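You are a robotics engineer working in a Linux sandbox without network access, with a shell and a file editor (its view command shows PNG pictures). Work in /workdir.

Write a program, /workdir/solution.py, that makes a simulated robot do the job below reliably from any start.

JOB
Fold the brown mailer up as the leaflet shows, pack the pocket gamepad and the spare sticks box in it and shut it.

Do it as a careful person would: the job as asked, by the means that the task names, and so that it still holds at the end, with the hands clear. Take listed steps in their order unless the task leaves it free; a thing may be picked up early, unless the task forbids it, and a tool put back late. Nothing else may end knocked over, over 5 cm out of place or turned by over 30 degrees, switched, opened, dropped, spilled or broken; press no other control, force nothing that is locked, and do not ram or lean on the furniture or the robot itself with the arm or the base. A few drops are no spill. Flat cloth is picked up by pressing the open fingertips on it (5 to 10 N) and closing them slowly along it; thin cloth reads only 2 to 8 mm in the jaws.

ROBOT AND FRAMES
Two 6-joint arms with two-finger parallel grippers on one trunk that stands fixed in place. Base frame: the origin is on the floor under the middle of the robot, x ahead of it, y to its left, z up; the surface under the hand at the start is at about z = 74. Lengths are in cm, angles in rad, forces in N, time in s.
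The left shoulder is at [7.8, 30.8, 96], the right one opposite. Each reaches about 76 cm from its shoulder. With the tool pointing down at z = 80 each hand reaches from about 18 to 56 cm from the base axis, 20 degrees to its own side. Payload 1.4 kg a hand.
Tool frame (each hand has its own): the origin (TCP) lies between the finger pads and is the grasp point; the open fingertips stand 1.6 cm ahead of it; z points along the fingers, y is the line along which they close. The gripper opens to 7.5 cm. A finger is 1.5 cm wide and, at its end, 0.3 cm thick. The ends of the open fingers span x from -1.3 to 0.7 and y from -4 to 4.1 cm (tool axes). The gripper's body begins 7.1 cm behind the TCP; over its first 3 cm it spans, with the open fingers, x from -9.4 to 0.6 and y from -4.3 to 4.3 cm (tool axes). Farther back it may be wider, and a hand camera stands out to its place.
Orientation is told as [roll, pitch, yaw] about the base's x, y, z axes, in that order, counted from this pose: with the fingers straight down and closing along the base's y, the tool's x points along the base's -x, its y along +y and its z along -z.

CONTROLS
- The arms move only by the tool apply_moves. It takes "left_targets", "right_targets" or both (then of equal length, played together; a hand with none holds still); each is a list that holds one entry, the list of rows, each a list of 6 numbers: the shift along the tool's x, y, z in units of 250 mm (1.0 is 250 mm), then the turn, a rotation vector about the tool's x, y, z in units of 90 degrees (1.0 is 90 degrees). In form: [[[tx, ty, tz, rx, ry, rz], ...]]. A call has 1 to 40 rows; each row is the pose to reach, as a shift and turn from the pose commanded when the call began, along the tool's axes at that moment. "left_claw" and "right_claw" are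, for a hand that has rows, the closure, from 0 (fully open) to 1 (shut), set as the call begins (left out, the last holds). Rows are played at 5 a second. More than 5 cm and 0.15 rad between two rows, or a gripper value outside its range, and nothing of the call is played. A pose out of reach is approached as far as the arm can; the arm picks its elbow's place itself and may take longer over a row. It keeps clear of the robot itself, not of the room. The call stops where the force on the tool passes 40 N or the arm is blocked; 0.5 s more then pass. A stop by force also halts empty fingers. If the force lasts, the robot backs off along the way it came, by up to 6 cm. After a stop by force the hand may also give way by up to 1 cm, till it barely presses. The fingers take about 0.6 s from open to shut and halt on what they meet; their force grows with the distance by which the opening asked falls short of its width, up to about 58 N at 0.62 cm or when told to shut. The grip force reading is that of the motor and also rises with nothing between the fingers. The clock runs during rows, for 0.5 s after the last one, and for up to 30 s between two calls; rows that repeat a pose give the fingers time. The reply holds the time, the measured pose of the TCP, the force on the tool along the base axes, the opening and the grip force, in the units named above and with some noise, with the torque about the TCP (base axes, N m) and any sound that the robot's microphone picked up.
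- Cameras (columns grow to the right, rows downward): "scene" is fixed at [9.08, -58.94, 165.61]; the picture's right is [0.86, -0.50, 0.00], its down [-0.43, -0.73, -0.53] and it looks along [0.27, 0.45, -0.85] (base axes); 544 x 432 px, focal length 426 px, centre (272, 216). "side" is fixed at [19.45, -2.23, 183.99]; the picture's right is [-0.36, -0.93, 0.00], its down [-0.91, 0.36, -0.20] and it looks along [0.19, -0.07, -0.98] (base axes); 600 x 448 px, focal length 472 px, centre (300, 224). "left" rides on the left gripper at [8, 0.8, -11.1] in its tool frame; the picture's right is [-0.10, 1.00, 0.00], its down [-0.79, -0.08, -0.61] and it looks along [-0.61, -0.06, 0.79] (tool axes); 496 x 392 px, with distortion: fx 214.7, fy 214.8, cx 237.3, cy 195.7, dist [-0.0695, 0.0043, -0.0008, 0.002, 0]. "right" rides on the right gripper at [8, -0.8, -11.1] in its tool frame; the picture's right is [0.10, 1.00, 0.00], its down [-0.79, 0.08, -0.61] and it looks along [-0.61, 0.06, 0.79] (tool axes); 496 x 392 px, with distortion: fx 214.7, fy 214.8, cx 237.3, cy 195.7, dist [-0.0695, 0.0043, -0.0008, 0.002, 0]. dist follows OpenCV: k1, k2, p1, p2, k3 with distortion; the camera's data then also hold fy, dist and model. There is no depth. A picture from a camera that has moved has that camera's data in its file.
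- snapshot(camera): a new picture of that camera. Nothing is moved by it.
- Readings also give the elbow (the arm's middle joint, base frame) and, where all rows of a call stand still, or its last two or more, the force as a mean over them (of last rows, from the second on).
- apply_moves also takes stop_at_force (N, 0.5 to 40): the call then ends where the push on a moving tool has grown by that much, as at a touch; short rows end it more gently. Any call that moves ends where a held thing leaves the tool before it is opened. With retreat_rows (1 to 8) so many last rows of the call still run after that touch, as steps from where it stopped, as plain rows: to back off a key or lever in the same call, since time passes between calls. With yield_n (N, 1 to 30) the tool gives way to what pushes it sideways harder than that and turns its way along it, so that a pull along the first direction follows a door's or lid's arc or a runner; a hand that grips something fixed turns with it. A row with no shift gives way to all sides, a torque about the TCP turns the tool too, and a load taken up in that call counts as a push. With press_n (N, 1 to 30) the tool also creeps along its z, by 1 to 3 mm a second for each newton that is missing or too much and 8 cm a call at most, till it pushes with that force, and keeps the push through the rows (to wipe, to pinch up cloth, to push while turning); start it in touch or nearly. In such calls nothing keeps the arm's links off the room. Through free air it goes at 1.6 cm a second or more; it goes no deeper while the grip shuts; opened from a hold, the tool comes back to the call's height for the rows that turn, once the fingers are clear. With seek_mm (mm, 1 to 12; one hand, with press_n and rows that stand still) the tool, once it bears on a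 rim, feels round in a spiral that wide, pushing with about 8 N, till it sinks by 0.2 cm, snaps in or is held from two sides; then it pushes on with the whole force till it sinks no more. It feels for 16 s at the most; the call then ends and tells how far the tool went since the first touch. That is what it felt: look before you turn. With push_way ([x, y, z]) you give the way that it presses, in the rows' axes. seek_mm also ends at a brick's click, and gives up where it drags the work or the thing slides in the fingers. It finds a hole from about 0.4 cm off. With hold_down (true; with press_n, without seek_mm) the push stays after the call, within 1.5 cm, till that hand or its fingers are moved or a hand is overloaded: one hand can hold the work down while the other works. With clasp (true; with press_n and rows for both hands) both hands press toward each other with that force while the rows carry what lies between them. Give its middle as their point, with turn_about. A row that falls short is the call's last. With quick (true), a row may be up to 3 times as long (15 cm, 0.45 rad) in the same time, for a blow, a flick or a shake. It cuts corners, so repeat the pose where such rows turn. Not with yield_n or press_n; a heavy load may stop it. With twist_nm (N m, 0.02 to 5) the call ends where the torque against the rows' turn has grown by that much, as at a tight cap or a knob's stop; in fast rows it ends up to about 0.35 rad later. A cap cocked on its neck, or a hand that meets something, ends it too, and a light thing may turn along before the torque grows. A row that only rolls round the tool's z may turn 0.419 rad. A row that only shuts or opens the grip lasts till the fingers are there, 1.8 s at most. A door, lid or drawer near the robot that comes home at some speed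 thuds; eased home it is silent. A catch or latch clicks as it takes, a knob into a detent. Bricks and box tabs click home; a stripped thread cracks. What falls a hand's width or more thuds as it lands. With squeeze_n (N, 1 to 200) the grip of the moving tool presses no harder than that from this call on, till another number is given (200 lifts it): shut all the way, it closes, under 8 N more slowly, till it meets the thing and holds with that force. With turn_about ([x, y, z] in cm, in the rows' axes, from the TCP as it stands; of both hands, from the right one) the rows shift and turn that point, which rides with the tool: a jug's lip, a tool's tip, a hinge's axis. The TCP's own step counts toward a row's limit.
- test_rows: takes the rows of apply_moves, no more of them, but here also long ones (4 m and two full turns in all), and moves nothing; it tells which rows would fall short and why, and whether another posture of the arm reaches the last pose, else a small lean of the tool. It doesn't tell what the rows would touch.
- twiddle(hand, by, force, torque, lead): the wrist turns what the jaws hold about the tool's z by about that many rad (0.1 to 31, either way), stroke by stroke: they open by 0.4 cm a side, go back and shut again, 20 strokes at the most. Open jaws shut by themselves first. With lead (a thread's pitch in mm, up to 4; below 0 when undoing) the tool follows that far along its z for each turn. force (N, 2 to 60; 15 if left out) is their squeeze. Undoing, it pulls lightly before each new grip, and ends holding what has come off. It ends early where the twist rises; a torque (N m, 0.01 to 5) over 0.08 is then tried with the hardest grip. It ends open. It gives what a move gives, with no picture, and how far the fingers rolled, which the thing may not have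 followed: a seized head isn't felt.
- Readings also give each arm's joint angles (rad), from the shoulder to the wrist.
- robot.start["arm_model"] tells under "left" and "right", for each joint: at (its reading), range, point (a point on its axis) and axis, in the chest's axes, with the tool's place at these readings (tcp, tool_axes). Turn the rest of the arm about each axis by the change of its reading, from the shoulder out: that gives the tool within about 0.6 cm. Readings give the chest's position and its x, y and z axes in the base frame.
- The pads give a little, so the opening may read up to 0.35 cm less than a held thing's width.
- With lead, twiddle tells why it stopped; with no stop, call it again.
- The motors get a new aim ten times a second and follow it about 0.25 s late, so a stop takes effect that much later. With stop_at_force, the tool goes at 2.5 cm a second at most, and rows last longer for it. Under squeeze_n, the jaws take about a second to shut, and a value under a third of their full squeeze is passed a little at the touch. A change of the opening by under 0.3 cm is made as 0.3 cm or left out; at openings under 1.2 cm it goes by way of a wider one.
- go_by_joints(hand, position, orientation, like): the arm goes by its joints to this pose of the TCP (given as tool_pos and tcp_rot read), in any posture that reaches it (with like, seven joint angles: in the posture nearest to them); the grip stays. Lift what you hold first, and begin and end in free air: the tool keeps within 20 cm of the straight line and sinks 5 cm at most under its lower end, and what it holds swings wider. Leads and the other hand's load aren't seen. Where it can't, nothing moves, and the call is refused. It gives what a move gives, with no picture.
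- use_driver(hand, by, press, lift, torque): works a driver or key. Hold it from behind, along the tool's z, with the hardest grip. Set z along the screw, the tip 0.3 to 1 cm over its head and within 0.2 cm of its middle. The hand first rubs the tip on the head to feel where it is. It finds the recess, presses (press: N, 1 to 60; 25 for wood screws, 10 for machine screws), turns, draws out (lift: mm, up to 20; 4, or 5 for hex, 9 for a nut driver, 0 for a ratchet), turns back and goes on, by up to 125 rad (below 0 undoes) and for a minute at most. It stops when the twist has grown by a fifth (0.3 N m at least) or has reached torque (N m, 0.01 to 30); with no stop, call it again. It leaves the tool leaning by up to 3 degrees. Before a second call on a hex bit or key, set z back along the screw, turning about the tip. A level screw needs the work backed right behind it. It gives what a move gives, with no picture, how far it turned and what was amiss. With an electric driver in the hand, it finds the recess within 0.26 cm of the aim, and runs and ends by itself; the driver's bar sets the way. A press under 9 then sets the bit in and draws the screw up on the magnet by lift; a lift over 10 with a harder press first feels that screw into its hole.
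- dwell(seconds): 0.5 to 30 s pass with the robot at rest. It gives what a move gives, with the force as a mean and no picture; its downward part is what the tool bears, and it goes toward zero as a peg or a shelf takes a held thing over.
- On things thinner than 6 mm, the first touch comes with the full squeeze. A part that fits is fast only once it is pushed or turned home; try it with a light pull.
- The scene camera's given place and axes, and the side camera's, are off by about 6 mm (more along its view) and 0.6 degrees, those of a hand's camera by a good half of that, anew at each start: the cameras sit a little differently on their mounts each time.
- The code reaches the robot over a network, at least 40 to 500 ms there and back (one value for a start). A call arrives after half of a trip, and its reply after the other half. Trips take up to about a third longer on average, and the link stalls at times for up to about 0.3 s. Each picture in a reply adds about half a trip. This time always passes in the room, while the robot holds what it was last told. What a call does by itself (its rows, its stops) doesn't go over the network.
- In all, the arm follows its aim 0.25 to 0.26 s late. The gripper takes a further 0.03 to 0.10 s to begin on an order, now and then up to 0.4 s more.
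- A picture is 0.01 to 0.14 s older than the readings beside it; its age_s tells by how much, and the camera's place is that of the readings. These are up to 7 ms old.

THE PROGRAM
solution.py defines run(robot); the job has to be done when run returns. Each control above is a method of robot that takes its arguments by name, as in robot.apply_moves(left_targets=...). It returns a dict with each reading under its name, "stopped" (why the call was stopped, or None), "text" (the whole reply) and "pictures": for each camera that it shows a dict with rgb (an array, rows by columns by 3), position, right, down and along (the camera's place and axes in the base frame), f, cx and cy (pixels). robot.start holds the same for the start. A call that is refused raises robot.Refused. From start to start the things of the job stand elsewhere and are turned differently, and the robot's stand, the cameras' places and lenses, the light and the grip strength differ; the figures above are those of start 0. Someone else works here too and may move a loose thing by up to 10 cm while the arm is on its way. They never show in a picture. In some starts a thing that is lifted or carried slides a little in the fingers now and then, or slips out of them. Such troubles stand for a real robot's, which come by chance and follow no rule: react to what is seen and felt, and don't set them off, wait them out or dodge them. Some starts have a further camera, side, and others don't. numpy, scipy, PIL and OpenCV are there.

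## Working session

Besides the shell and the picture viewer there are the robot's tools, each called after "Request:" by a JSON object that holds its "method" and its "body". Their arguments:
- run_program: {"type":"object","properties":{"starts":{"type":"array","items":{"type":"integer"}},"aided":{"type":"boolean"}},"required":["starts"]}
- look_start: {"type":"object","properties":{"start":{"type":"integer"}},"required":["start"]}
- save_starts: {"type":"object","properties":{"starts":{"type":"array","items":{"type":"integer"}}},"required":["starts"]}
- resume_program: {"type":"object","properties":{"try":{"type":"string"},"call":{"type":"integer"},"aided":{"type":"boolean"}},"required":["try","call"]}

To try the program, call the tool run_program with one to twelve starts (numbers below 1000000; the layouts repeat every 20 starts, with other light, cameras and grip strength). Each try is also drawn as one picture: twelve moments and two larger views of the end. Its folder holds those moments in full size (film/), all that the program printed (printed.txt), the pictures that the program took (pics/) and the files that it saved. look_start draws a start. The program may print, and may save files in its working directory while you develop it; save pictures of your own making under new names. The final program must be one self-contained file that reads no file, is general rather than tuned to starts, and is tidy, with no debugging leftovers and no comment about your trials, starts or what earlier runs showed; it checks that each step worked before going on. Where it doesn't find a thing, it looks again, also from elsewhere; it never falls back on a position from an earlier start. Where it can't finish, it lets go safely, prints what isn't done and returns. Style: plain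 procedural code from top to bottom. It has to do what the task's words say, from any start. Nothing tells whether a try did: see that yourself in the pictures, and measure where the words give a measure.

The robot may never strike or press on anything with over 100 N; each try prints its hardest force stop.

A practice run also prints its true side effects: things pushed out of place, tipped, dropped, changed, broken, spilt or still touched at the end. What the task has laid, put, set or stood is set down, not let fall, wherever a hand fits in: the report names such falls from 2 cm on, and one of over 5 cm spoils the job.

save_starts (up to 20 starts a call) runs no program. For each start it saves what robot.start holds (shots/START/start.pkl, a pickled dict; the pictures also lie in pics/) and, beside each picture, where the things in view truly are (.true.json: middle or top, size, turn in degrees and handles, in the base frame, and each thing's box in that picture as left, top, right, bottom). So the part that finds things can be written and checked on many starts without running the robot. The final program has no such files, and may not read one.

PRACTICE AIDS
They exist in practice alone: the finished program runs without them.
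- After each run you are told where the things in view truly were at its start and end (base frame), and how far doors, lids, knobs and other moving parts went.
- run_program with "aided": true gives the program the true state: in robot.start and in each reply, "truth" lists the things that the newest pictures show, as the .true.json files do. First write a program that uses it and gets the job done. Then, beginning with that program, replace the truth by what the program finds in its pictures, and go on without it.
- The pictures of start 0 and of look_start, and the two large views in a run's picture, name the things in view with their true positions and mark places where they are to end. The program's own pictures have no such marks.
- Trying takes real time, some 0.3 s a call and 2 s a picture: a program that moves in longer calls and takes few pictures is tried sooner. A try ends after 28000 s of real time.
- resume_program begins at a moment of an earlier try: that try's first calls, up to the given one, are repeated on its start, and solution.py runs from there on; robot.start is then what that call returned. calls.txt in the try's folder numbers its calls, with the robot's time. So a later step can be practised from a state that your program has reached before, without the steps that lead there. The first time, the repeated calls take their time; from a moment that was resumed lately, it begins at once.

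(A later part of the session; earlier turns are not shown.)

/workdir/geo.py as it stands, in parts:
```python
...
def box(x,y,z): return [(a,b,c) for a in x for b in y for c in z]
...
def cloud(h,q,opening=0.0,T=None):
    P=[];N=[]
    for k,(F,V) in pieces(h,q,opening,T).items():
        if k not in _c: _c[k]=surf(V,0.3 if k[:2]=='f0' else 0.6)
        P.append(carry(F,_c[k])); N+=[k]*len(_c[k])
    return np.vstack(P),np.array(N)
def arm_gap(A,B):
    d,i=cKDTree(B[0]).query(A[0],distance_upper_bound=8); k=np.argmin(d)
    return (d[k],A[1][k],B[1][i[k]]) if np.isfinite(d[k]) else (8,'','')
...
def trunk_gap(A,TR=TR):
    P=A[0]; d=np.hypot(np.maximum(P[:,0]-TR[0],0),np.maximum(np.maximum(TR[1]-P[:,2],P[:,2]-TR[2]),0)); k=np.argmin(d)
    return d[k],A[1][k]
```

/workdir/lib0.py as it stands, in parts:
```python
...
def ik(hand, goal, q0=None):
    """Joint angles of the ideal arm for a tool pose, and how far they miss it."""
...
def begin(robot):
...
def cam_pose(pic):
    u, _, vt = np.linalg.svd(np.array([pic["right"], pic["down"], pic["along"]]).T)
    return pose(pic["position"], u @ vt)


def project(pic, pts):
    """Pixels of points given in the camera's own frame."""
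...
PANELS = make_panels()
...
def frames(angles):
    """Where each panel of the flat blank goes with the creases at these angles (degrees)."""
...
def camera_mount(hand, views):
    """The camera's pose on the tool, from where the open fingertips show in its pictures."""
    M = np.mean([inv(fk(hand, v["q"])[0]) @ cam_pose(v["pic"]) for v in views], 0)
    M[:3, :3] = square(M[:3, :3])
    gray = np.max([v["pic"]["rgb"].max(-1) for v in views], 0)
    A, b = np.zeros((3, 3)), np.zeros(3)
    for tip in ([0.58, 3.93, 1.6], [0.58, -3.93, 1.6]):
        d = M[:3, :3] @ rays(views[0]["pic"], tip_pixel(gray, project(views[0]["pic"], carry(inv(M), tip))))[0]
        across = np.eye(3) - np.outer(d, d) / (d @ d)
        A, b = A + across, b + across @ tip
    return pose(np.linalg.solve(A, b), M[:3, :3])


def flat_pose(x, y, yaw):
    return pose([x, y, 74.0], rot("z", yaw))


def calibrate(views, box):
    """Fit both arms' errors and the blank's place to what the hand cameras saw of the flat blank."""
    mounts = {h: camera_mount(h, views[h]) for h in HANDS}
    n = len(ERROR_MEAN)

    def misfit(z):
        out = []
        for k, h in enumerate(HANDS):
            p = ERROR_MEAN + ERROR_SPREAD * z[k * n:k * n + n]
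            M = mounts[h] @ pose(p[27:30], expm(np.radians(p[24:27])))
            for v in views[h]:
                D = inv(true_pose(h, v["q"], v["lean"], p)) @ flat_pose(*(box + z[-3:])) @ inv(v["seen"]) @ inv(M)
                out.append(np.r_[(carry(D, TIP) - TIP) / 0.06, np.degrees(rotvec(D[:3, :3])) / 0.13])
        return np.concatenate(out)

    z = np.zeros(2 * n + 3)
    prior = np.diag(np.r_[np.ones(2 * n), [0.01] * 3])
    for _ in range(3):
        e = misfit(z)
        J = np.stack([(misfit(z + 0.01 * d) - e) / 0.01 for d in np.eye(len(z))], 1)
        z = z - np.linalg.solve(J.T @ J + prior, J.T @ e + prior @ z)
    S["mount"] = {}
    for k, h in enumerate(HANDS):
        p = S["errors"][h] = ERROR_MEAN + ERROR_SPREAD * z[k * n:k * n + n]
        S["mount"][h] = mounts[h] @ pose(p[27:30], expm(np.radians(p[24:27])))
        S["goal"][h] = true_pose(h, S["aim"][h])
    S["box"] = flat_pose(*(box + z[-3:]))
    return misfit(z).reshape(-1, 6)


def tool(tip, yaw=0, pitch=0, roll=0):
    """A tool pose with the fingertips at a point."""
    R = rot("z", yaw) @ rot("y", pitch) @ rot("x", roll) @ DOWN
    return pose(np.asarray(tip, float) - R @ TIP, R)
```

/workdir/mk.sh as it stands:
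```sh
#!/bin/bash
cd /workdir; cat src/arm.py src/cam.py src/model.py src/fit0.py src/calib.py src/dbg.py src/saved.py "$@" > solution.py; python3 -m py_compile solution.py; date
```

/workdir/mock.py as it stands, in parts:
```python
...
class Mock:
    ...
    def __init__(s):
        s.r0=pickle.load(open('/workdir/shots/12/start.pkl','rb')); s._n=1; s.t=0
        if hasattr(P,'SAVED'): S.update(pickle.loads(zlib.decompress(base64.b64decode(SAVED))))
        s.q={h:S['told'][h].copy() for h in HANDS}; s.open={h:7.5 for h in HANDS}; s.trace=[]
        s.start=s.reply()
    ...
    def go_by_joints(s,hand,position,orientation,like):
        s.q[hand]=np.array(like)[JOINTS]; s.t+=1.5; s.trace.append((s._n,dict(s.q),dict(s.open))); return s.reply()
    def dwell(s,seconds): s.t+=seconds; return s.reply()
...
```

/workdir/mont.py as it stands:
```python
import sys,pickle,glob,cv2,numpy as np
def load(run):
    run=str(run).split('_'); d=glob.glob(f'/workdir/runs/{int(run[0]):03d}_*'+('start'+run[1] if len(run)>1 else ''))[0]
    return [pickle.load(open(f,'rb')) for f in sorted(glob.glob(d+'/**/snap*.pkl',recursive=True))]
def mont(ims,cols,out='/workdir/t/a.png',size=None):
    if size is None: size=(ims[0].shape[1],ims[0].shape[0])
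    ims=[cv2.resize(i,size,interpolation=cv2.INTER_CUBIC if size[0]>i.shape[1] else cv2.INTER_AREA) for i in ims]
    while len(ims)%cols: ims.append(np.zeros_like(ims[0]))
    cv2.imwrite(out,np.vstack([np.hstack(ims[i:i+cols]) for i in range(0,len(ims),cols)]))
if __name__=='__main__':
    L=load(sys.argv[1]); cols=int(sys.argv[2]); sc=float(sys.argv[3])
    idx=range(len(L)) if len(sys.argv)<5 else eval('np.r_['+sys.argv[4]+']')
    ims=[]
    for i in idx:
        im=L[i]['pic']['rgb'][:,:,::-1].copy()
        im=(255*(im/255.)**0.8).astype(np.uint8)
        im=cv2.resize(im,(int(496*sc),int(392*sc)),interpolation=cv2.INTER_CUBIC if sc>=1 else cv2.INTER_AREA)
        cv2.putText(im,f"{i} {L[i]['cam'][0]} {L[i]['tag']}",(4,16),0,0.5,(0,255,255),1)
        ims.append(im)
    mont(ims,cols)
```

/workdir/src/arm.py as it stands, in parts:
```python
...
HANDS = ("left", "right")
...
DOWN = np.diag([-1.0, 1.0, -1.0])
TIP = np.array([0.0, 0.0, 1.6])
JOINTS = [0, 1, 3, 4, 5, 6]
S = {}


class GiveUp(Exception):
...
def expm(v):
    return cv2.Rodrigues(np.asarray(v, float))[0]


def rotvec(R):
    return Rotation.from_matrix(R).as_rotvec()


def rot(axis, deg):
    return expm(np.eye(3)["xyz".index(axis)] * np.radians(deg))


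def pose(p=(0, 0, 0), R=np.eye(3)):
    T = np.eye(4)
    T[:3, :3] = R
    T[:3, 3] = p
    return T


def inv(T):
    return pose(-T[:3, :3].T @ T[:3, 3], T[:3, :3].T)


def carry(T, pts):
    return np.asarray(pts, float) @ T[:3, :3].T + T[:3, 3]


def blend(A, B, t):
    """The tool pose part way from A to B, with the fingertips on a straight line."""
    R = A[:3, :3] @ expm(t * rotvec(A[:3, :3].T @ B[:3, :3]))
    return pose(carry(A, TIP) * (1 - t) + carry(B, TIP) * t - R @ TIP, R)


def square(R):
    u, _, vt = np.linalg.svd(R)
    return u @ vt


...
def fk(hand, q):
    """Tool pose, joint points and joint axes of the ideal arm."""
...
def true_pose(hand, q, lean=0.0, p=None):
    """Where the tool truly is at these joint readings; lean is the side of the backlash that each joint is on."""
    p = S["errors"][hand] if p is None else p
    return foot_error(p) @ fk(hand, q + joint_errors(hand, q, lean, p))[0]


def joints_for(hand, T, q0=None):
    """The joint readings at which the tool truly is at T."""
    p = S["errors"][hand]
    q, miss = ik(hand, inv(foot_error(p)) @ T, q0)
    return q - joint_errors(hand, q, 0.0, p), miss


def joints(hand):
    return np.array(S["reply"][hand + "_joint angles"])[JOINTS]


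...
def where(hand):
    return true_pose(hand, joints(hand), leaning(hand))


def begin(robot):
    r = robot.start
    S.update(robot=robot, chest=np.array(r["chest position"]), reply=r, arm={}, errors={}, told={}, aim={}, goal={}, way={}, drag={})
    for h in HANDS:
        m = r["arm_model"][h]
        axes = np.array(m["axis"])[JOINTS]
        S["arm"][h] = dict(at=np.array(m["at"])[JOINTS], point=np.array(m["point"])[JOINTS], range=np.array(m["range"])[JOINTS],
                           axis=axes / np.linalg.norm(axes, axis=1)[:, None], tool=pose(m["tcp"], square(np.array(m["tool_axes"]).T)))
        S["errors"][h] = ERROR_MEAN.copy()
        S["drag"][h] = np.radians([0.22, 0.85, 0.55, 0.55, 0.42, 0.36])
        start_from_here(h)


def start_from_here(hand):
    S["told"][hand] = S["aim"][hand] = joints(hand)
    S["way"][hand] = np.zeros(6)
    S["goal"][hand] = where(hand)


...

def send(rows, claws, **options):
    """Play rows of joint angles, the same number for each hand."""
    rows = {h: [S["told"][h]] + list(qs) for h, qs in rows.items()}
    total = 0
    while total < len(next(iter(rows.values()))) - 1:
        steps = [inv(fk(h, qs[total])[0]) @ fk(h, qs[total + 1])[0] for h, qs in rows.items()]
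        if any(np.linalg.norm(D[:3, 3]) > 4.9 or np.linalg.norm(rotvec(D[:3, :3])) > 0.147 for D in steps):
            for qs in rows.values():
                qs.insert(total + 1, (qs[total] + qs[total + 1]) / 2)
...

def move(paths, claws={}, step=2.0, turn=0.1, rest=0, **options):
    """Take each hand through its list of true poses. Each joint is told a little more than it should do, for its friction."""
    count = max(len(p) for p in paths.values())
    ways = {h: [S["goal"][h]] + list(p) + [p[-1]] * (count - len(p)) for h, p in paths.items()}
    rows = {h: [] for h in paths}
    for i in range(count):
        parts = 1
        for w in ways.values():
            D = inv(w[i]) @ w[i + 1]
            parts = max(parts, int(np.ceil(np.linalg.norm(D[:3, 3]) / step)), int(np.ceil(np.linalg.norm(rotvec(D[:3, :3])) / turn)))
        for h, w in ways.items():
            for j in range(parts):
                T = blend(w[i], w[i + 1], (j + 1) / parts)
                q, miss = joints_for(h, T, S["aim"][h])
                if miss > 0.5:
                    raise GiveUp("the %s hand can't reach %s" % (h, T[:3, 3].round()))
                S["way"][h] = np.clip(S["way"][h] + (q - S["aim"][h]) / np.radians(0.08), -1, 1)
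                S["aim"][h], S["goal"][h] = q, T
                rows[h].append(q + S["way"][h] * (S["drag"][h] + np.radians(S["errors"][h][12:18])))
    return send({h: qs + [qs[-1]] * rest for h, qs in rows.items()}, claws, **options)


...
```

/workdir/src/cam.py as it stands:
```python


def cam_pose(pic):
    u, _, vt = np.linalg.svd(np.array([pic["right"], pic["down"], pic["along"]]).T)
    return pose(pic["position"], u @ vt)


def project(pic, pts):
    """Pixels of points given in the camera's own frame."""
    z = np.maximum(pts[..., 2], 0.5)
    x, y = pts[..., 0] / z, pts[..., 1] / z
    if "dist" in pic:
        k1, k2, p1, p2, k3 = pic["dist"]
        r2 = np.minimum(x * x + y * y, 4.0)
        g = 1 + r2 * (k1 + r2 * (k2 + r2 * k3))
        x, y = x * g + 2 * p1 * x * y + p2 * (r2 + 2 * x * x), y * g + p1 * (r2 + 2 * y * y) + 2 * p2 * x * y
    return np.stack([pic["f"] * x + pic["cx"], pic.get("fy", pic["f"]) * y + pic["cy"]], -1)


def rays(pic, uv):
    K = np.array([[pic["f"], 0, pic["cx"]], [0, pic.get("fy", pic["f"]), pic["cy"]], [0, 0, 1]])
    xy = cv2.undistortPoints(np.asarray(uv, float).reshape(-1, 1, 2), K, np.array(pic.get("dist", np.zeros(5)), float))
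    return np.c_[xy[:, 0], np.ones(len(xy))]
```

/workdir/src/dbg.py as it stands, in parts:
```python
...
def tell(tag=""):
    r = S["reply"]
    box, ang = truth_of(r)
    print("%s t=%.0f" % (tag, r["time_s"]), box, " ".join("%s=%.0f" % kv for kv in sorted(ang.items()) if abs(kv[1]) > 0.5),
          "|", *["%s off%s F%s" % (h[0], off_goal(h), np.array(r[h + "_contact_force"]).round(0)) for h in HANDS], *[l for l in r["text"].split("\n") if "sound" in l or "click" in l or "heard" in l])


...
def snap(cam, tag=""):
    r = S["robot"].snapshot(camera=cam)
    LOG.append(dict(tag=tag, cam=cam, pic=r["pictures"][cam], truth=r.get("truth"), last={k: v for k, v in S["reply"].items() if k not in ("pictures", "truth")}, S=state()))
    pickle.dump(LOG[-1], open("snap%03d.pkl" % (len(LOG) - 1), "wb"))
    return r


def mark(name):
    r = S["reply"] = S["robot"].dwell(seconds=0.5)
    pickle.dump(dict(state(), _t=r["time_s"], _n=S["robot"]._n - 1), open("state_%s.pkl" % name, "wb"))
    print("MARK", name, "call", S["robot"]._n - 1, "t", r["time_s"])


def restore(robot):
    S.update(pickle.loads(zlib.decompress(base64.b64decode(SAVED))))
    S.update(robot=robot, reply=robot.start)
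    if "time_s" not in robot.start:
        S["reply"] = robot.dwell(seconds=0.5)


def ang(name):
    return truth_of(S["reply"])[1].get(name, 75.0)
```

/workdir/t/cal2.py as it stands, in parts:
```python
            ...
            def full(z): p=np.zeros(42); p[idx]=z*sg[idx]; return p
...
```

```bash
cd /workdir && python3 - <<'EOF'
s=open('src/arm.py').read()
a=s.index('def blend'); b=s.index('def square')
s=s[:a]+s[b:]
s=s.replace('JOINTS = [0, 1, 3, 4, 5, 6]\n','JOINTS = [0, 1, 3, 4, 5, 6]\nSTIFFNESS = np.array([60.0, 62, 60, 10, 10, 9])\nTABLE = 74.0\n')
a=s.index('def start_from_here'); b=s.index('def send')
s=s[:a]+'''def spot(tip, yaw=0, lean=(0, 0), push=(0, 0, 0), step=2.5, side=1, frame=None):
    """A waypoint: the point between the fingertips, the hand's turn and its lean toward x and y (degrees), the force that it
    is to push with, and the cm a row on the way there. It is given in a frame (x, y, yaw) on the table, by default the
    mailer's; side -1 mirrors it."""
    x, y, turn = S["box"] if frame is None else frame
    w = np.r_[tip, yaw, lean, push, step] * [1, side, 1, side, 1, side, 1, side, 1, 1]
    for k in (0, 4, 6):
        w[k:k + 2] = rot("z", turn)[:2, :2] @ w[k:k + 2]
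    return w + [x, y, TABLE, turn, 0, 0, 0, 0, 0, 0]


def attitude(yaw, lean):
    return expm(np.radians([-lean[1], lean[0], 0])) @ rot("z", yaw) @ DOWN


def tool(w):
    R = attitude(w[3], w[4:6])
    return pose(w[:3] - R @ TIP, R)


def start_from_here(hand):
    S["told"][hand] = S["aim"][hand] = joints(hand)
    S["way"][hand] = np.zeros(6)
    T = where(hand)
    tilt = np.cross([0, 0, 1], -T[:3, 2])
    tilt *= np.arccos(np.clip(-T[2, 2], -1, 1)) / (np.linalg.norm(tilt) + 1e-9)
    yaw = rotvec(expm(-tilt) @ T[:3, :3] @ DOWN)[2]
    S["goal"][hand] = np.r_[carry(T, TIP), np.degrees([yaw, tilt[1], -tilt[0]]), 0, 0, 0, 2.5]


def jump(hand, w):
    """Go through free air to a waypoint, by the joints."""
    q, miss = joints_for(hand, tool(w))
    if miss > 0.3:
        raise GiveUp("the %s hand can't reach %s" % (hand, w[:3].round()))
    N = fk(hand, q)[0]
    S["reply"] = S["robot"].go_by_joints(
        hand=hand, position=N[:3, 3].tolist(), like=np.insert(q, 2, 0).tolist(),
        orientation=Rotation.from_matrix(N[:3, :3] @ DOWN).as_euler("xyz").tolist())
    S["told"][hand] = S["aim"][hand] = q
    S["way"][hand] = np.zeros(6)
    S["goal"][hand] = w


'''+s[b:]
a=s.index('def move')
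s=s[:a]+'''def move(paths, claws={}, rest=0, **options):
    """Take each hand through its list of waypoints. The joints are soft, so each is told more than it should do: by what
    the push will bend it, and by its friction."""
    count = max(len(p) for p in paths.values())
    ways = {h: [S["goal"][h]] + list(p) + [p[-1]] * (count - len(p)) for h, p in paths.items()}
    rows = {h: [] for h in paths}
    for i in range(count):
        parts = 1
        for w in ways.values():
            d = w[i + 1] - w[i]
            parts = max(parts, np.linalg.norm(d[:3]) / w[i + 1][9], np.linalg.norm(d[3:6]) / 7.5, np.linalg.norm(d[6:9]) / 4)
        for h, w in ways.items():
            for t in np.linspace(0, 1, int(np.ceil(parts - 0.05)) + 1)[1:]:
                goal = w[i] + t * (w[i + 1] - w[i])
                q, miss = joints_for(h, tool(goal), S["aim"][h])
                if miss > 0.5:
                    raise GiveUp("the %s hand can't reach %s" % (h, goal[:3].round()))
                T, points, axes = fk(h, q)
                q = q + np.cross(axes, carry(T, TIP) - points) @ goal[6:9] / 100 / STIFFNESS
                S["way"][h] = np.clip(S["way"][h] + (q - S["aim"][h]) / np.radians(0.08), -1, 1)
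                S["aim"][h], S["goal"][h] = q, goal
                rows[h].append(q + S["way"][h] * (S["drag"][h] + np.radians(S["errors"][h][12:18])))
    return send({h: qs + [qs[-1]] * rest for h, qs in rows.items()}, claws, **options)


def tip_at(hand):
    """Where the point between the fingertips truly is, in the mailer's frame."""
    return carry(inv(flat_pose(*S["box"])) @ where(hand), TIP)


def flat_pose(x, y, yaw):
    return pose([x, y, TABLE], rot("z", yaw))


def off_goal(hand):
    return carry(where(hand), TIP) - S["goal"][hand][:3]
'''
open('src/arm.py','w').write(s)
s=open('src/calib.py').read()
a=s.index('def flat_pose'); b=s.index('def calibrate'); s=s[:a]+s[b:]
s=s[:s.index('def tool')].rstrip()+'\n'
s=s.replace('''        S["goal"][h] = true_pose(h, S["aim"][h])\n''','''        start_from_here(h)\n''').replace('S["box"] = flat_pose(*(box + z[-3:]))','S["box"] = box + z[-3:]')
open('src/calib.py','w').write(s)
s=open('src/dbg.py').read()
s=s.replace('''        S["reply"] = robot.dwell(seconds=0.5)
''','''        S["reply"] = robot.dwell(seconds=0.5)
    if np.shape(S["box"]) == (4, 4):
        B = S["box"]
        S["box"] = np.array([B[0, 3], B[1, 3], np.degrees(np.arctan2(B[1, 0], B[0, 0]))])
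        for h in HANDS:
            keep = {k: S[k][h] for k in ("told", "aim", "way")}
            start_from_here(h)
            for k in keep:
                S[k][h] = keep[k]
''')
s=s.replace('''"|", *["%s off%s F%s" % (h[0], off_goal(h), np.array(r[h + "_contact_force"]).round(0)) for h in HANDS]''','''"|", *["%s%s off%s F%s" % (h[0], fm(tip_at(h)), fm(off_goal(h)), fm(r[h + "_contact_force"], 0)) for h in HANDS]''')
s=s.replace('r["time_s"]), box,','r["time_s"]), fm(box[[0, 1, 3, 4]]) if box is not None else "",')
s+='''

def fm(v, n=1):
    return "(" + ",".join("%.*f" % (n, x) for x in v) + ")"
'''
open('src/dbg.py','w').write(s)
EOF
cat > src/e7.py <<'EOF'


def dirs(a):
    return np.cos(np.radians(a)), np.sin(np.radians(a))


def run(robot):
    restore(robot)
    def hold(z, push=(0, 0, 0), step=2.5):
        return spot((-1.5, 6, z), 60, (-5, -25), push, step)
    def notch(X, Y, z, tilt=0, push=(0, 0, 0), step=2.5):
        return spot((X, Y, z), -90, (-tilt, 5), push, step)
    move({"right": [hold(4), hold(1.3), hold(0.5, step=0.4), hold(0.5, (0, 0, -14))],
          "left": [notch(12.6, 11.6, 4), notch(12.6, 11.6, 1.3), notch(12.6, 11.6, 1.0), notch(12.6, 11.6, 1.0)]}, {"left": 1, "right": 1})
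    snap("left"); tell("down")
    move({"left": [notch(12.5, 11.5, 0.15, step=0.3), notch(11.8, 11.0, 0.15, step=0.3), notch(11.8, 11.0, 0.15, push=(-5, 0, 0))],
          "right": [hold(0.5, (0, 0, -14))] * 2 + [hold(0.5, (2, 0, -14))]})
    snap("scene"); tell("push")
    for angles in ((8, 16, 24), (36, 48), (60, 72), (84, 92)):
        path = []
        for a in angles:
            c, s = dirs(a)
            path.append(notch(5.66 + 6.1 * c, 11.0, 0.15 + 6.1 * s, max(0, a - 50) * 0.8, (-5 * c, 0, -5 * s), 0.5))
        move({"left": path, "right": [hold(0.5, (2 * dirs(a)[0], 0, -14)) for a in angles]})
        tell("arc %d" % a)
        if ang("back") < a / 3:
            break
    snap("scene"); snap("left")
    c, s = dirs(a)
    move({"left": [notch(5.66 + 6.1 * c, 11.0, 0.15 + 6.1 * s, max(0, a - 50) * 0.8), notch(5.66 + 6.1 * c - 1.5, 11.5, 0.15 + 6.1 * s + 1.5, max(0, a - 50) * 0.8), notch(3, 19, 10, 20)]})
    tell("free")
    snap("scene")
    mark("a")
EOF
./mk.sh src/e7.py && cat src/arm.py src/cam.py src/model.py src/fit0.py src/calib.py > lib0.py && python3 mock.py
```

```text
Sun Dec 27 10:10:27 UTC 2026
mock ok: time 20 calls 15
left min [ 0.24  0.04  1.42  0.01  1.48 -0.98] max [0.87 0.89 2.36 0.94 2.01 0.11]
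right min [ 0.27  0.09  1.81  0.2   1.31 -0.23] max [0.88 0.8  2.12 0.92 1.53 0.17]
  NEAR (2, 'arms') (1.7, 'plate', 'plate')
  NEAR (2, 'right table') (0.9, 'f2-1')
  NEAR (4, 'right table') (0.9, 'f2-1')
  NEAR (4, 'arms') (0.0, 'plate', 'plate')
  NEAR (6, 'arms') (0.2, 'motor', 'j6')
  NEAR (7, 'arms') (0.0, 'plate', 'j6')
  NEAR (8, 'arms') (0.0, 'plate', 'j6')
  NEAR (8, 'right table') (0.9, 'f2-1')
  NEAR (9, 'right table') (0.9, 'f2-1')
  NEAR (9, 'arms') (0.0, 'f2+1', 'j6')
  NEAR (12, 'right table') (0.9, 'f2-1')
  NEAR (12, 'arms') (0.0, 'plate', 'j6')
```

```bash
cd /workdir && cat > plan.py <<'EOF'
import pickle, numpy as np, cv2, itertools
import lib0 as L, geo
from lib0 import *
np.set_printoptions(precision=1,suppress=True,linewidth=200)
class R: start=pickle.load(open('/workdir/shots/12/start.pkl','rb'))
begin(R); S['box']=np.array([35.,0,0])
for h in HANDS: S['errors'][h]=S['errors'][h]*0
_pp={}
def panel_pts(n,d=0.35):
    if n not in _pp:
        o=np.array(PANELS[n][3],np.float32); lo,hi=o.min(0),o.max(0)
        g=np.array([(x,y) for x in np.linspace(lo[0],hi[0],int((hi[0]-lo[0])/d)+2) for y in np.linspace(lo[1],hi[1],int((hi[1]-lo[1])/d)+2)])
        g=g[[cv2.pointPolygonTest(o,(float(x),float(y)),True)>-0.02 for x,y in g]]
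        _pp[n]=np.c_[g,np.full(len(g),0.15)]
    return _pp[n]
def card(angles):
    F=frames(angles); B=flat_pose(*S['box']); P=[];N=[]
    for n in PANELS:
        p=carry(B@F[n],panel_pts(n)); P.append(p); N+=[n]*len(p)
    return np.vstack(P),np.array(N)
def arm(h,w,op=0.0):
    q,m=ik(h,tool(w))
    lim=S['arm'][h]['range']; margin=np.degrees(np.minimum(q-lim[:,0],lim[:,1]-q)); 
    return q,m,margin,geo.cloud(h,q,op)
def gaps(h,w,angles=None,op=0.0,other=None,skip=2.0,C=None):
    q,m,margin,A=arm(h,w,op)
    out={'reach':(-m if m>0.1 else margin.min()/5,'J%d'%margin.argmin())}
    out['trunk']=geo.trunk_gap(A)
    T=tool(w); depth=1.6-carry(inv(T),A[0])[:,2]
    far=depth>skip
    k=np.argmin(np.where(depth>4,A[0][:,2],99)); out['table']=(A[0][k,2]-74.3,A[1][k])
    if angles is not None or C is not None:
        C=card(angles) if C is None else C
        d,a,b=geo.arm_gap((A[0][far],A[1][far]),C); out['card']=(d-0.15,a+'/'+b)
    if other is not None:
        d,a,b=geo.arm_gap(A,other); out['arms']=(d-1,a+'/'+b)
    return out,A,q
def show(out): return ' '.join('%s %.1f %s'%(k,v[0],v[1]) for k,v in out.items() if v[0]<3)
def report(ws,angles=None,ops={},tag='',skip=2.0):
    C=card(angles) if angles is not None else None; A=None; txt=[]
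    for h,w in ws.items():
        o,A,q=gaps(h,w,None,ops.get(h,0),A,skip,C); txt.append(h[0]+': '+show(o))
    print(tag,' | '.join(txt))
def draw(ws,angles,ops={},views=((-90,0),(0,0),(-90,89),(-135,30)),sc=9,centre=None):
    P=[card(angles)[0]]; names=card(angles)[1]; ids=np.array([list(PANELS).index(n) for n in names])
    col=[np.c_[60+ids*37%60,130+ids*53%70,190+ids*29%50]]
    for h,w in ws.items():
        A=arm(h,w,ops.get(h,0))[3]; P.append(A[0]); k=np.array([sum(map(ord,n))*31%70 for n in A[1]])
        col.append(np.c_[k+(170 if h=='left' else 40),k+70,k+(40 if h=='left' else 170)])
    P=np.vstack(P)-(np.r_[S['box'][:2],84] if centre is None else centre); col=np.vstack(col); ims=[]
    for az,el in views:
        a,e=np.radians([az,el]); r=np.array([np.cos(a),np.sin(a),0]); f=np.array([-np.sin(a)*np.cos(e),np.cos(a)*np.cos(e),-np.sin(e)]); u=np.cross(r,f)
        im=np.full((340,460,3),255,np.uint8)
        for i in np.argsort(-P@f): cv2.circle(im,(int(230+sc*P[i]@r),int(200-sc*P[i]@u)),2,tuple(int(c) for c in col[i]),-1)
        ims.append(im)
    return np.hstack(ims)
def save(ims): cv2.imwrite('/workdir/t/a.png',np.vstack(ims))
def dirs(a): return np.cos(np.radians(a)), np.sin(np.radians(a))
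EOF
cat > t/p1.py <<'EOF'
import sys; sys.path.insert(0,'/workdir')
from plan import *
S['box']=np.array([32.8,-0.5,3])
ims=[]
for hy,hyaw,hl,ll in [(2,0,(-10,-25),15),(0,-20,(-10,-20),10),(3,-30,(-10,-30),15),(0,0,(-15,-25),5)]:
  print(hy,hyaw,hl,ll)
  for a in (0,48,72,92):
    c,s=dirs(a)
    ws={'left':spot((5.66+6.1*c,10.8,0.15+6.1*s),-90,(-max(0,a-50)*.8,ll)),'right':spot((-2,hy,0.5),hyaw,hl)}
    report(ws,{'back':a},tag=a)
    if hy==2 and a in (48,92): ims.append(draw(ws,{'back':a}))
save(ims)
EOF
python3 t/p1.py
```

```text
2 0 (-10, -25) 15
0 l: card 1.7 f0-1/backL | r: trunk 2.6 camr card 1.7 f0-1/floor arms 2.9 plate/plate
48 l: card 0.8 f0+1/wingL | r: trunk 2.6 camr card 1.7 f0-1/floor arms 2.7 plate/f2-1
72 l: card 0.6 f0+1/wingL | r: trunk 2.6 camr card 1.7 f0-1/floor arms 1.8 plate/f2-1
92 l: card 0.5 f0+1/wingL | r: trunk 2.6 camr card -0.1 j6/tuck arms 1.3 plate/f2-1
0 -20 (-10, -20) 10
0 l: card 1.7 f0-1/backL | r: trunk 2.7 camr card 1.9 f0-1/floor
48 l: card 0.8 f0+1/wingL | r: trunk 2.7 camr card 1.9 f0-1/floor
72 l: card 0.6 f0+1/wingL | r: trunk 2.7 camr card 1.9 f0-1/floor
92 l: card 0.5 f0+1/wingL | r: trunk 2.7 camr card -0.1 plate/lid arms 2.0 plate/f2-1
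3 -30 (-10, -30) 15
0 l: card 1.7 f0-1/backL | r: table 2.9 f1-1 card 1.6 f0-1/floor
48 l: card 0.8 f0+1/wingL | r: table 2.9 f1-1 card 1.6 f0-1/floor
72 l: card 0.6 f0+1/wingL | r: table 2.9 f1-1 card 1.6 f2+1/lid
92 l: card 0.5 f0+1/wingL | r: table 2.9 f1-1 card -0.1 j6/lid arms 2.0 plate/f2-1
0 0 (-15, -25) 5
0 l: card 1.8 f0-1/backL | r: trunk 1.7 camr card 1.6 f0-1/floor
48 l: card 0.8 f0+1/wingL | r: trunk 1.7 camr card 1.6 f0-1/floor
72 l: card 0.6 f0+1/wingL | r: trunk 1.7 camr card 1.6 f0-1/floor arms 1.7 plate/f2-1
92 l: card 0.4 f0+1/wingL | r: trunk 1.7 camr card -0.1 j6/tuck arms 1.4 j6/j6
```

View /workdir/t/a.png

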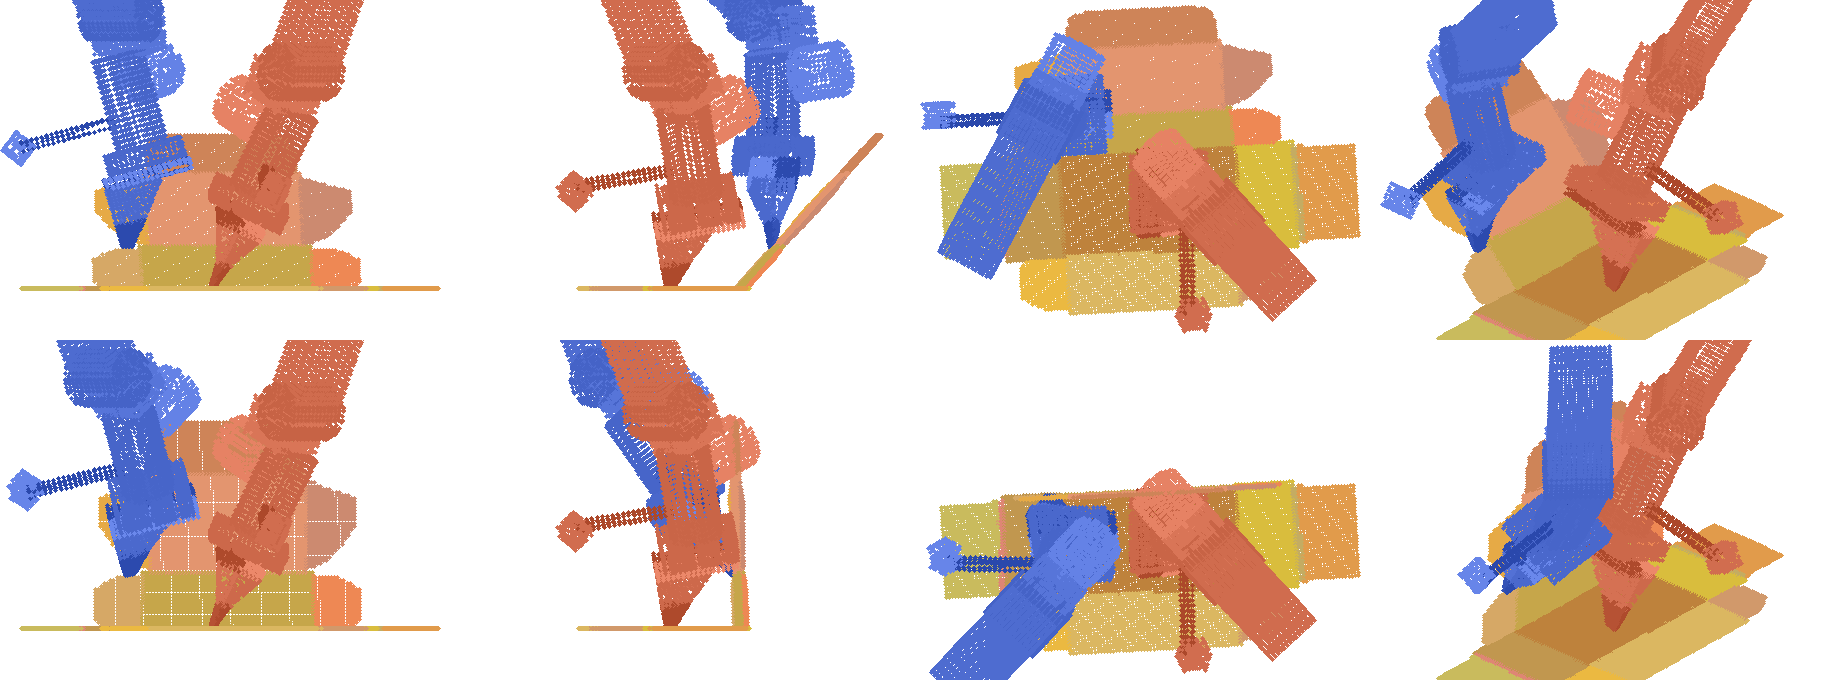

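```bash
cd /workdir && sed -i 's/return spot((-1.5, 6, z), 60, (-5, -25), push, step)/return spot((-2, 0, z), 0, (-12, -25), push, step)/; s/(-tilt, 5)/(-tilt, 8)/; s/-14/-16/g; s/(60, 72), (84, 92)/(60, 72), (78, 84)/' src/e7.py && ./mk.sh src/e7.py && python3 mock.py
```

```text
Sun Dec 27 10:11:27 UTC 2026
mock ok: time 20 calls 15
left min [ 0.24  0.01  1.47  0.11  1.44 -1.  ] max [0.78 0.87 2.38 0.93 1.86 0.1 ]
right min [ 0.24  0.07  2.14 -0.06  1.32  0.24] max [0.7  0.65 2.28 0.91 1.53 0.67]
  NEAR (2, 'right trunk') (0.0, 'camr')
  NEAR (4, 'right trunk') (0.0, 'camr')
  NEAR (6, 'right trunk') (0.3, 'camr')
  NEAR (7, 'right trunk') (0.0, 'camr')
  NEAR (8, 'right trunk') (0.0, 'camr')
  NEAR (9, 'right trunk') (0.0, 'camr')
  NEAR (12, 'right trunk') (0.0, 'camr')
```

Request:
{"method": "resume_program", "body": {"try": "005_start12", "call": 41, "aided": true}}

```text
start 12: the program ran to its end; ended at 56 s after 10 calls; force stops 0; side effects: pk mailer is still touched; picture: runs/018_start12/film.png
truly, at the start (base frame, cm): brown mailer middle [32.8, -0.5, 74.1], turned -87.0 degrees; pocket gamepad middle [43.8, 21.8, 74.8], turned -158.0 degrees; brown mailer inside top [33.2, -0.5, 74.3], turned -87.0 degrees; spare sticks box middle [45.4, -32.0, 75.0], turned -119.0 degrees; brown mailer right wall top middle [33.5, -17.0, 74.1], turned to 0.0 degrees (shut 90.0, open 0.0); brown mailer right inner wall middle [33.6, -20.4, 74.1], turned to 0.0 degrees (shut 90.0, open 0.0); brown mailer left wall top middle [32.0, 15.9, 74.1], turned to 0.0 degrees (shut 90.0, open 0.0); brown mailer right outer wall middle [33.3, -13.5, 74.1], turned to -0.0 degrees (shut 90.0, open 0.0); brown mailer left inner wall middle [31.9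, 19.4, 74.1], turned to 0.0 degrees (shut 90.0, open 0.0); brown mailer left outer wall middle [32.2, 12.5, 74.1], turned to -0.0 degrees (shut 90.0, open 0.0); brown mailer left back ear middle [40.9, 11.8, 74.1], turned to 0.0 degrees (shut 90.0, open 0.0); brown mailer right back ear middle [41.9, -12.1, 74.1], turned to 0.0 degrees (shut 90.0, open 0.0); brown mailer right front ear middle [24.6, -12.9, 74.1], turned to -0.0 degrees (shut 90.0, open 0.0); brown mailer left front ear middle [23.6, 11.1, 74.1], turned to -0.0 degrees (shut 90.0, open 0.0); brown mailer left lid wing middle [49.8, 11.3, 74.1], turned to 0.0 degrees (shut 90.0, open 0.0); brown mailer right lid wing middle [50.7, -10.8, 74.1], turned to 0.0 degrees (shut 90.0, open 0.0)
truly, at the end (base frame, cm): brown mailer middle [32.8, -0.5, 74.1], turned -87.0 degrees; pocket gamepad middle [43.8, 21.8, 74.8], turned -158.0 degrees; brown mailer inside top [33.2, -0.5, 74.3], turned -87.0 degrees; spare sticks box middle [45.4, -32.0, 75.0], turned -119.0 degrees; brown mailer front wall middle [24.0, -0.9, 74.1], turned to 0.0 degrees (shut 90.0, open 0.0); brown mailer left inner wall middle [31.9, 19.4, 74.2], turned to -0.0 degrees (shut 90.0, open 0.0); brown mailer back wall middle [41.6, -0.1, 74.2], turned to 0.0 degrees (shut 90.0, open 0.0); brown mailer left wall top middle [32.0, 16.0, 74.2], turned to -0.0 degrees (shut 90.0, open 0.0); brown mailer right outer wall middle [33.3, -13.5, 74.2], turned to 0.0 degrees (shut 90.0, open 0.0); brown mailer right front ear middle [24.6, -12.9, 74.2], turned to 0.0 degrees (shut 90.0, open 0.0); brown mailer left outer wall middle [32.2, 12.5, 74.1], turned to 0.0 degrees (shut 90.0, open 0.0); brown mailer left front ear middle [23.6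, 11.1, 74.2], turned to 0.0 degrees (shut 90.0, open 0.0); brown mailer left back ear middle [40.9, 11.9, 74.2], turned to 0.4 degrees (shut 90.0, open 0.0); brown mailer right back ear middle [42.0, -12.1, 74.2], turned to 0.0 degrees (shut 90.0, open 0.0); brown mailer right wall top middle [33.5, -17.0, 74.2], turned to -0.0 degrees (shut 90.0, open 0.0); brown mailer right inner wall middle [33.6, -20.4, 74.2], turned to -0.0 degrees (shut 90.0, open 0.0)
truly, parts that move: brown mailer right wall top turns from 90 (shut) to 0 (open) degrees: 0 at the start, 0 to 0 on the way, -0 at the end; brown mailer right inner wall turns from 90 (shut) to 0 (open) degrees: 0 at the start, 0 to 0 on the way, -0 at the end; brown mailer left wall top turns from 90 (shut) to 0 (open) degrees: 0 at the start, 0 to 0 on the way, -0 at the end; brown mailer right outer wall turns from 90 (shut) to 0 (open) degrees: -0 at the start, -0 to -0 on the way, 0 at the end; brown mailer left inner wall turns from 90 (shut) to 0 (open) degrees: 0 at the start, 0 to 0 on the way, -0 at the end; brown mailer left outer wall turns from 90 (shut) to 0 (open) degrees: -0 at the start, -0 to -0 on the way, 0 at the end; brown mailer left back ear turns from 90 (shut) to 0 (open) degrees: 0 at the start, 0 to 0.4 on the way, 0.4 at the end; brown mailer right back ear turns from 90 (shut) to 0 (open) degrees: 0 at the start, 0 to 0 on the way, 0 at the end
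move cut short: right hand out of reach, approached as far as the arm can: row 18 (row 18: the arm would meet the robot's body; short by 0.4 cm and 0.017 rad)
down t=48 (32.8,-0.5,3.0,0.0)  | l(12.1,11.6,0.7) off(0.0,0.0,0.0) F(-1,1,1) r(-2.4,-0.3,0.3) off(0.0,0.0,0.0) F(-1,-3,15)
move cut short: right hand out of reach, approached as far as the arm can: row 1 (row 1: the arm would meet the robot's body; short by 3.4 cm and 0.105 rad)
push t=50 (32.8,-0.5,3.0,0.0)  | l(12.0,11.7,0.1) off(0.0,0.0,0.0) F(-2,1,4) r(-2.4,-0.2,0.3) off(0.0,0.0,0.0) F(-1,-3,14)
move cut short: right hand out of reach, approached as far as the arm can: row 1 (row 1: the arm would meet the robot's body; short by 3.2 cm and 0.087 rad)
arc 24 t=52 (32.8,-0.5,3.0,0.0)  | l(11.9,11.5,0.2) off(0.0,0.0,0.0) F(6,-1,1) r(-2.4,-0.2,0.3) off(0.0,0.0,0.0) F(-1,-2,15)
free t=55 (32.8,-0.5,3.0,0.0)  | l(2.0,18.7,10.0) off(-1.0,-0.4,0.0) F(5,-2,1) r(-2.4,-0.2,0.3) off(-0.0,0.0,0.0) F(-0,-5,15)
MARK a call 10 t 56.3
```

```bash
cd /workdir && python3 mont.py 18 3 1.1
```

```text
(no output)
```

View /workdir/t/a.png

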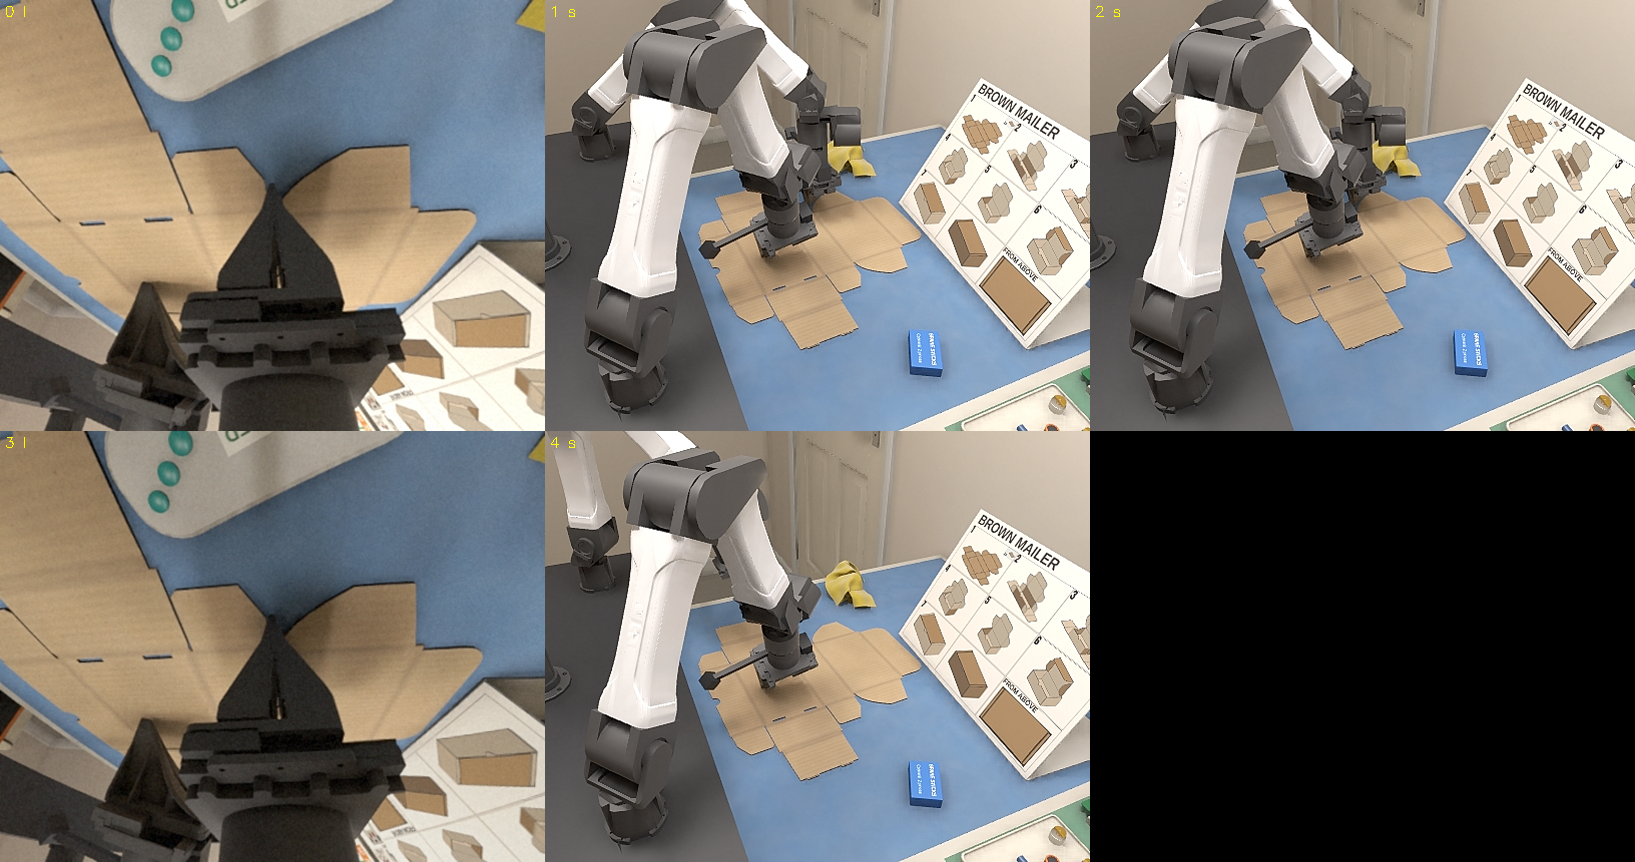

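```bash
cd /workdir && cat > t/lay.py <<'EOF'
import sys; sys.path.insert(0,'/workdir')
import pickle,json,numpy as np,cv2,mont
from lib0 import *
ims=[]
for n in range(20):
    st=pickle.load(open(f'shots/{n}/start.pkl','rb')); pic=st['pictures']['side']
    k=3.6
    xs=85-np.arange(int(80*k))/k; ys=50-np.arange(int(100*k))/k
    P=np.stack(np.broadcast_arrays(xs[:,None],ys[None,:],74.0),-1)
    uv=project(pic,carry(inv(cam_pose(pic)),P.reshape(-1,3))).reshape(len(xs),len(ys),2).astype(np.float32)
    im=cv2.remap(pic['rgb'][:,:,::-1],uv[...,0]-.5,uv[...,1]-.5,cv2.INTER_LINEAR)
    for x in (15,35,55,75): cv2.line(im,(0,int((85-x)*k)),(im.shape[1],int((85-x)*k)),(0,255,0),1)
    for y in (-25,0,25): cv2.line(im,(int((50-y)*k),0),(int((50-y)*k),im.shape[0]),(0,255,0),1)
    T={}
    for c in ('side','scene'):
        for t in json.load(open(f'shots/{n}/pics/000_{c}.true.json'))['things']: T[t['name']]=t
    b=T['brown mailer']; g=T.get('pocket gamepad'); s=T.get('spare sticks box')
    B=flat_pose(*b['centre'][:2],b['yaw']+90)
    print(n,b['centre'][:2],b['yaw']+90,'pad',g and (g['centre'][:2],g['yaw'],carry(inv(B),g['centre'])[:2].round(0)),'sticks',s and (s['centre'][:2],s['yaw'],carry(inv(B),s['centre'])[:2].round(0)))
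    cv2.putText(im,str(n),(5,22),0,0.8,(0,255,255),2); ims.append(im)
mont.mont(ims,5)
EOF
python3 t/lay.py
```

```text
0 [34.0, -6.4] 12.0 pad ([46.7, 14.8], -161.0, array([17., 18.])) sticks ([49.3, -37.7], -107.0, array([  8., -34.]))
1 [38.1, -2.0] -25.0 pad ([49.6, 25.4], -104.0, array([-1., 30.])) sticks ([53.9, -32.0], -121.0, array([ 27., -21.]))
2 [27.3, 9.7] -13.0 pad ([41.6, 34.6], 82.0, array([ 8., 27.])) sticks ([40.7, -21.1], -69.0, array([ 20., -27.]))
3 [32.8, -2.6] -9.0 pad ([52.0, 27.9], 0.0, array([14., 33.])) sticks ([52.6, -31.2], -73.0, array([ 24., -25.]))
4 [36.6, 8.2] -5.0 pad ([54.1, 38.7], 122.0, array([15., 32.])) sticks ([49.7, -18.0], -78.0, array([ 15., -25.]))
5 [34.6, -3.9] 9.0 pad ([52.9, 24.1], 139.0, array([22., 25.])) sticks ([51.3, -30.2], -90.0, array([ 12., -29.]))
6 [35.6, -0.5] -13.0 pad ([49.4, 23.7], -87.0, array([ 8., 27.])) sticks ([54.7, -34.4], -104.0, array([ 26., -29.]))
7 [24.5, 4.5] -7.0 pad ([39.0, 28.8], -94.0, array([11., 26.])) sticks ([42.5, -26.8], -122.0, array([ 22., -29.]))
8 [30.5, -8.3] 12.0 pad ([45.3, 20.2], 141.0, array([20., 25.])) sticks ([45.1, -37.2], -70.0, array([  8., -31.]))
9 [33.0, -2.5] 23.0 pad ([54.3, 24.2], 72.0, array([30., 16.])) sticks ([53.6, -34.3], -108.0, array([  7., -37.]))
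10 [34.0, 16.7] 7.0 pad ([45.3, 39.8], -54.0, array([14., 22.])) sticks ([47.5, -12.3], -97.0, array([ 10., -30.]))
11 [29.2, -4.8] -27.0 pad ([46.8, 22.1], 4.0, array([ 3., 32.])) sticks ([45.8, -38.5], -86.0, array([ 30., -22.]))
12 [32.8, -0.5] 3.0 pad ([43.8, 21.8], -158.0, array([12., 22.])) sticks ([45.4, -32.0], -119.0, array([ 11., -32.]))
13 [40.9, 4.9] -4.0 pad ([54.0, 25.6], 118.0, array([12., 22.])) sticks ([54.8, -21.9], -82.0, array([ 16., -26.]))
14 [32.4, 6.5] -10.0 pad ([48.9, 26.4], -73.0, array([13., 22.])) sticks ([49.4, -21.7], -83.0, array([ 22., -25.]))
15 [28.4, -1.4] 32.0 pad ([43.1, 25.2], -94.0, array([27., 15.])) sticks ([43.7, -27.6], -105.0, array([ -1., -30.]))
16 [42.1, 11.4] -19.0 pad ([57.1, 39.0], -34.0, array([ 5., 31.])) sticks ([58.4, -20.0], -87.0, array([ 26., -24.]))
17 [28.5, 13.4] 1.0 pad ([48.2, 31.8], 142.0, array([20., 18.])) sticks ([47.9, -12.1], -92.0, array([ 19., -26.]))
18 [28.4, 1.3] -35.0 pad ([43.6, 31.4], -162.0, array([-5., 33.])) sticks ([47.0, -27.1], -96.0, array([ 32., -13.]))
19 [33.3, 7.1] 6.0 pad ([50.5, 32.4], -11.0, array([20., 23.])) sticks ([51.0, -17.7], -86.0, array([ 15., -27.]))
```

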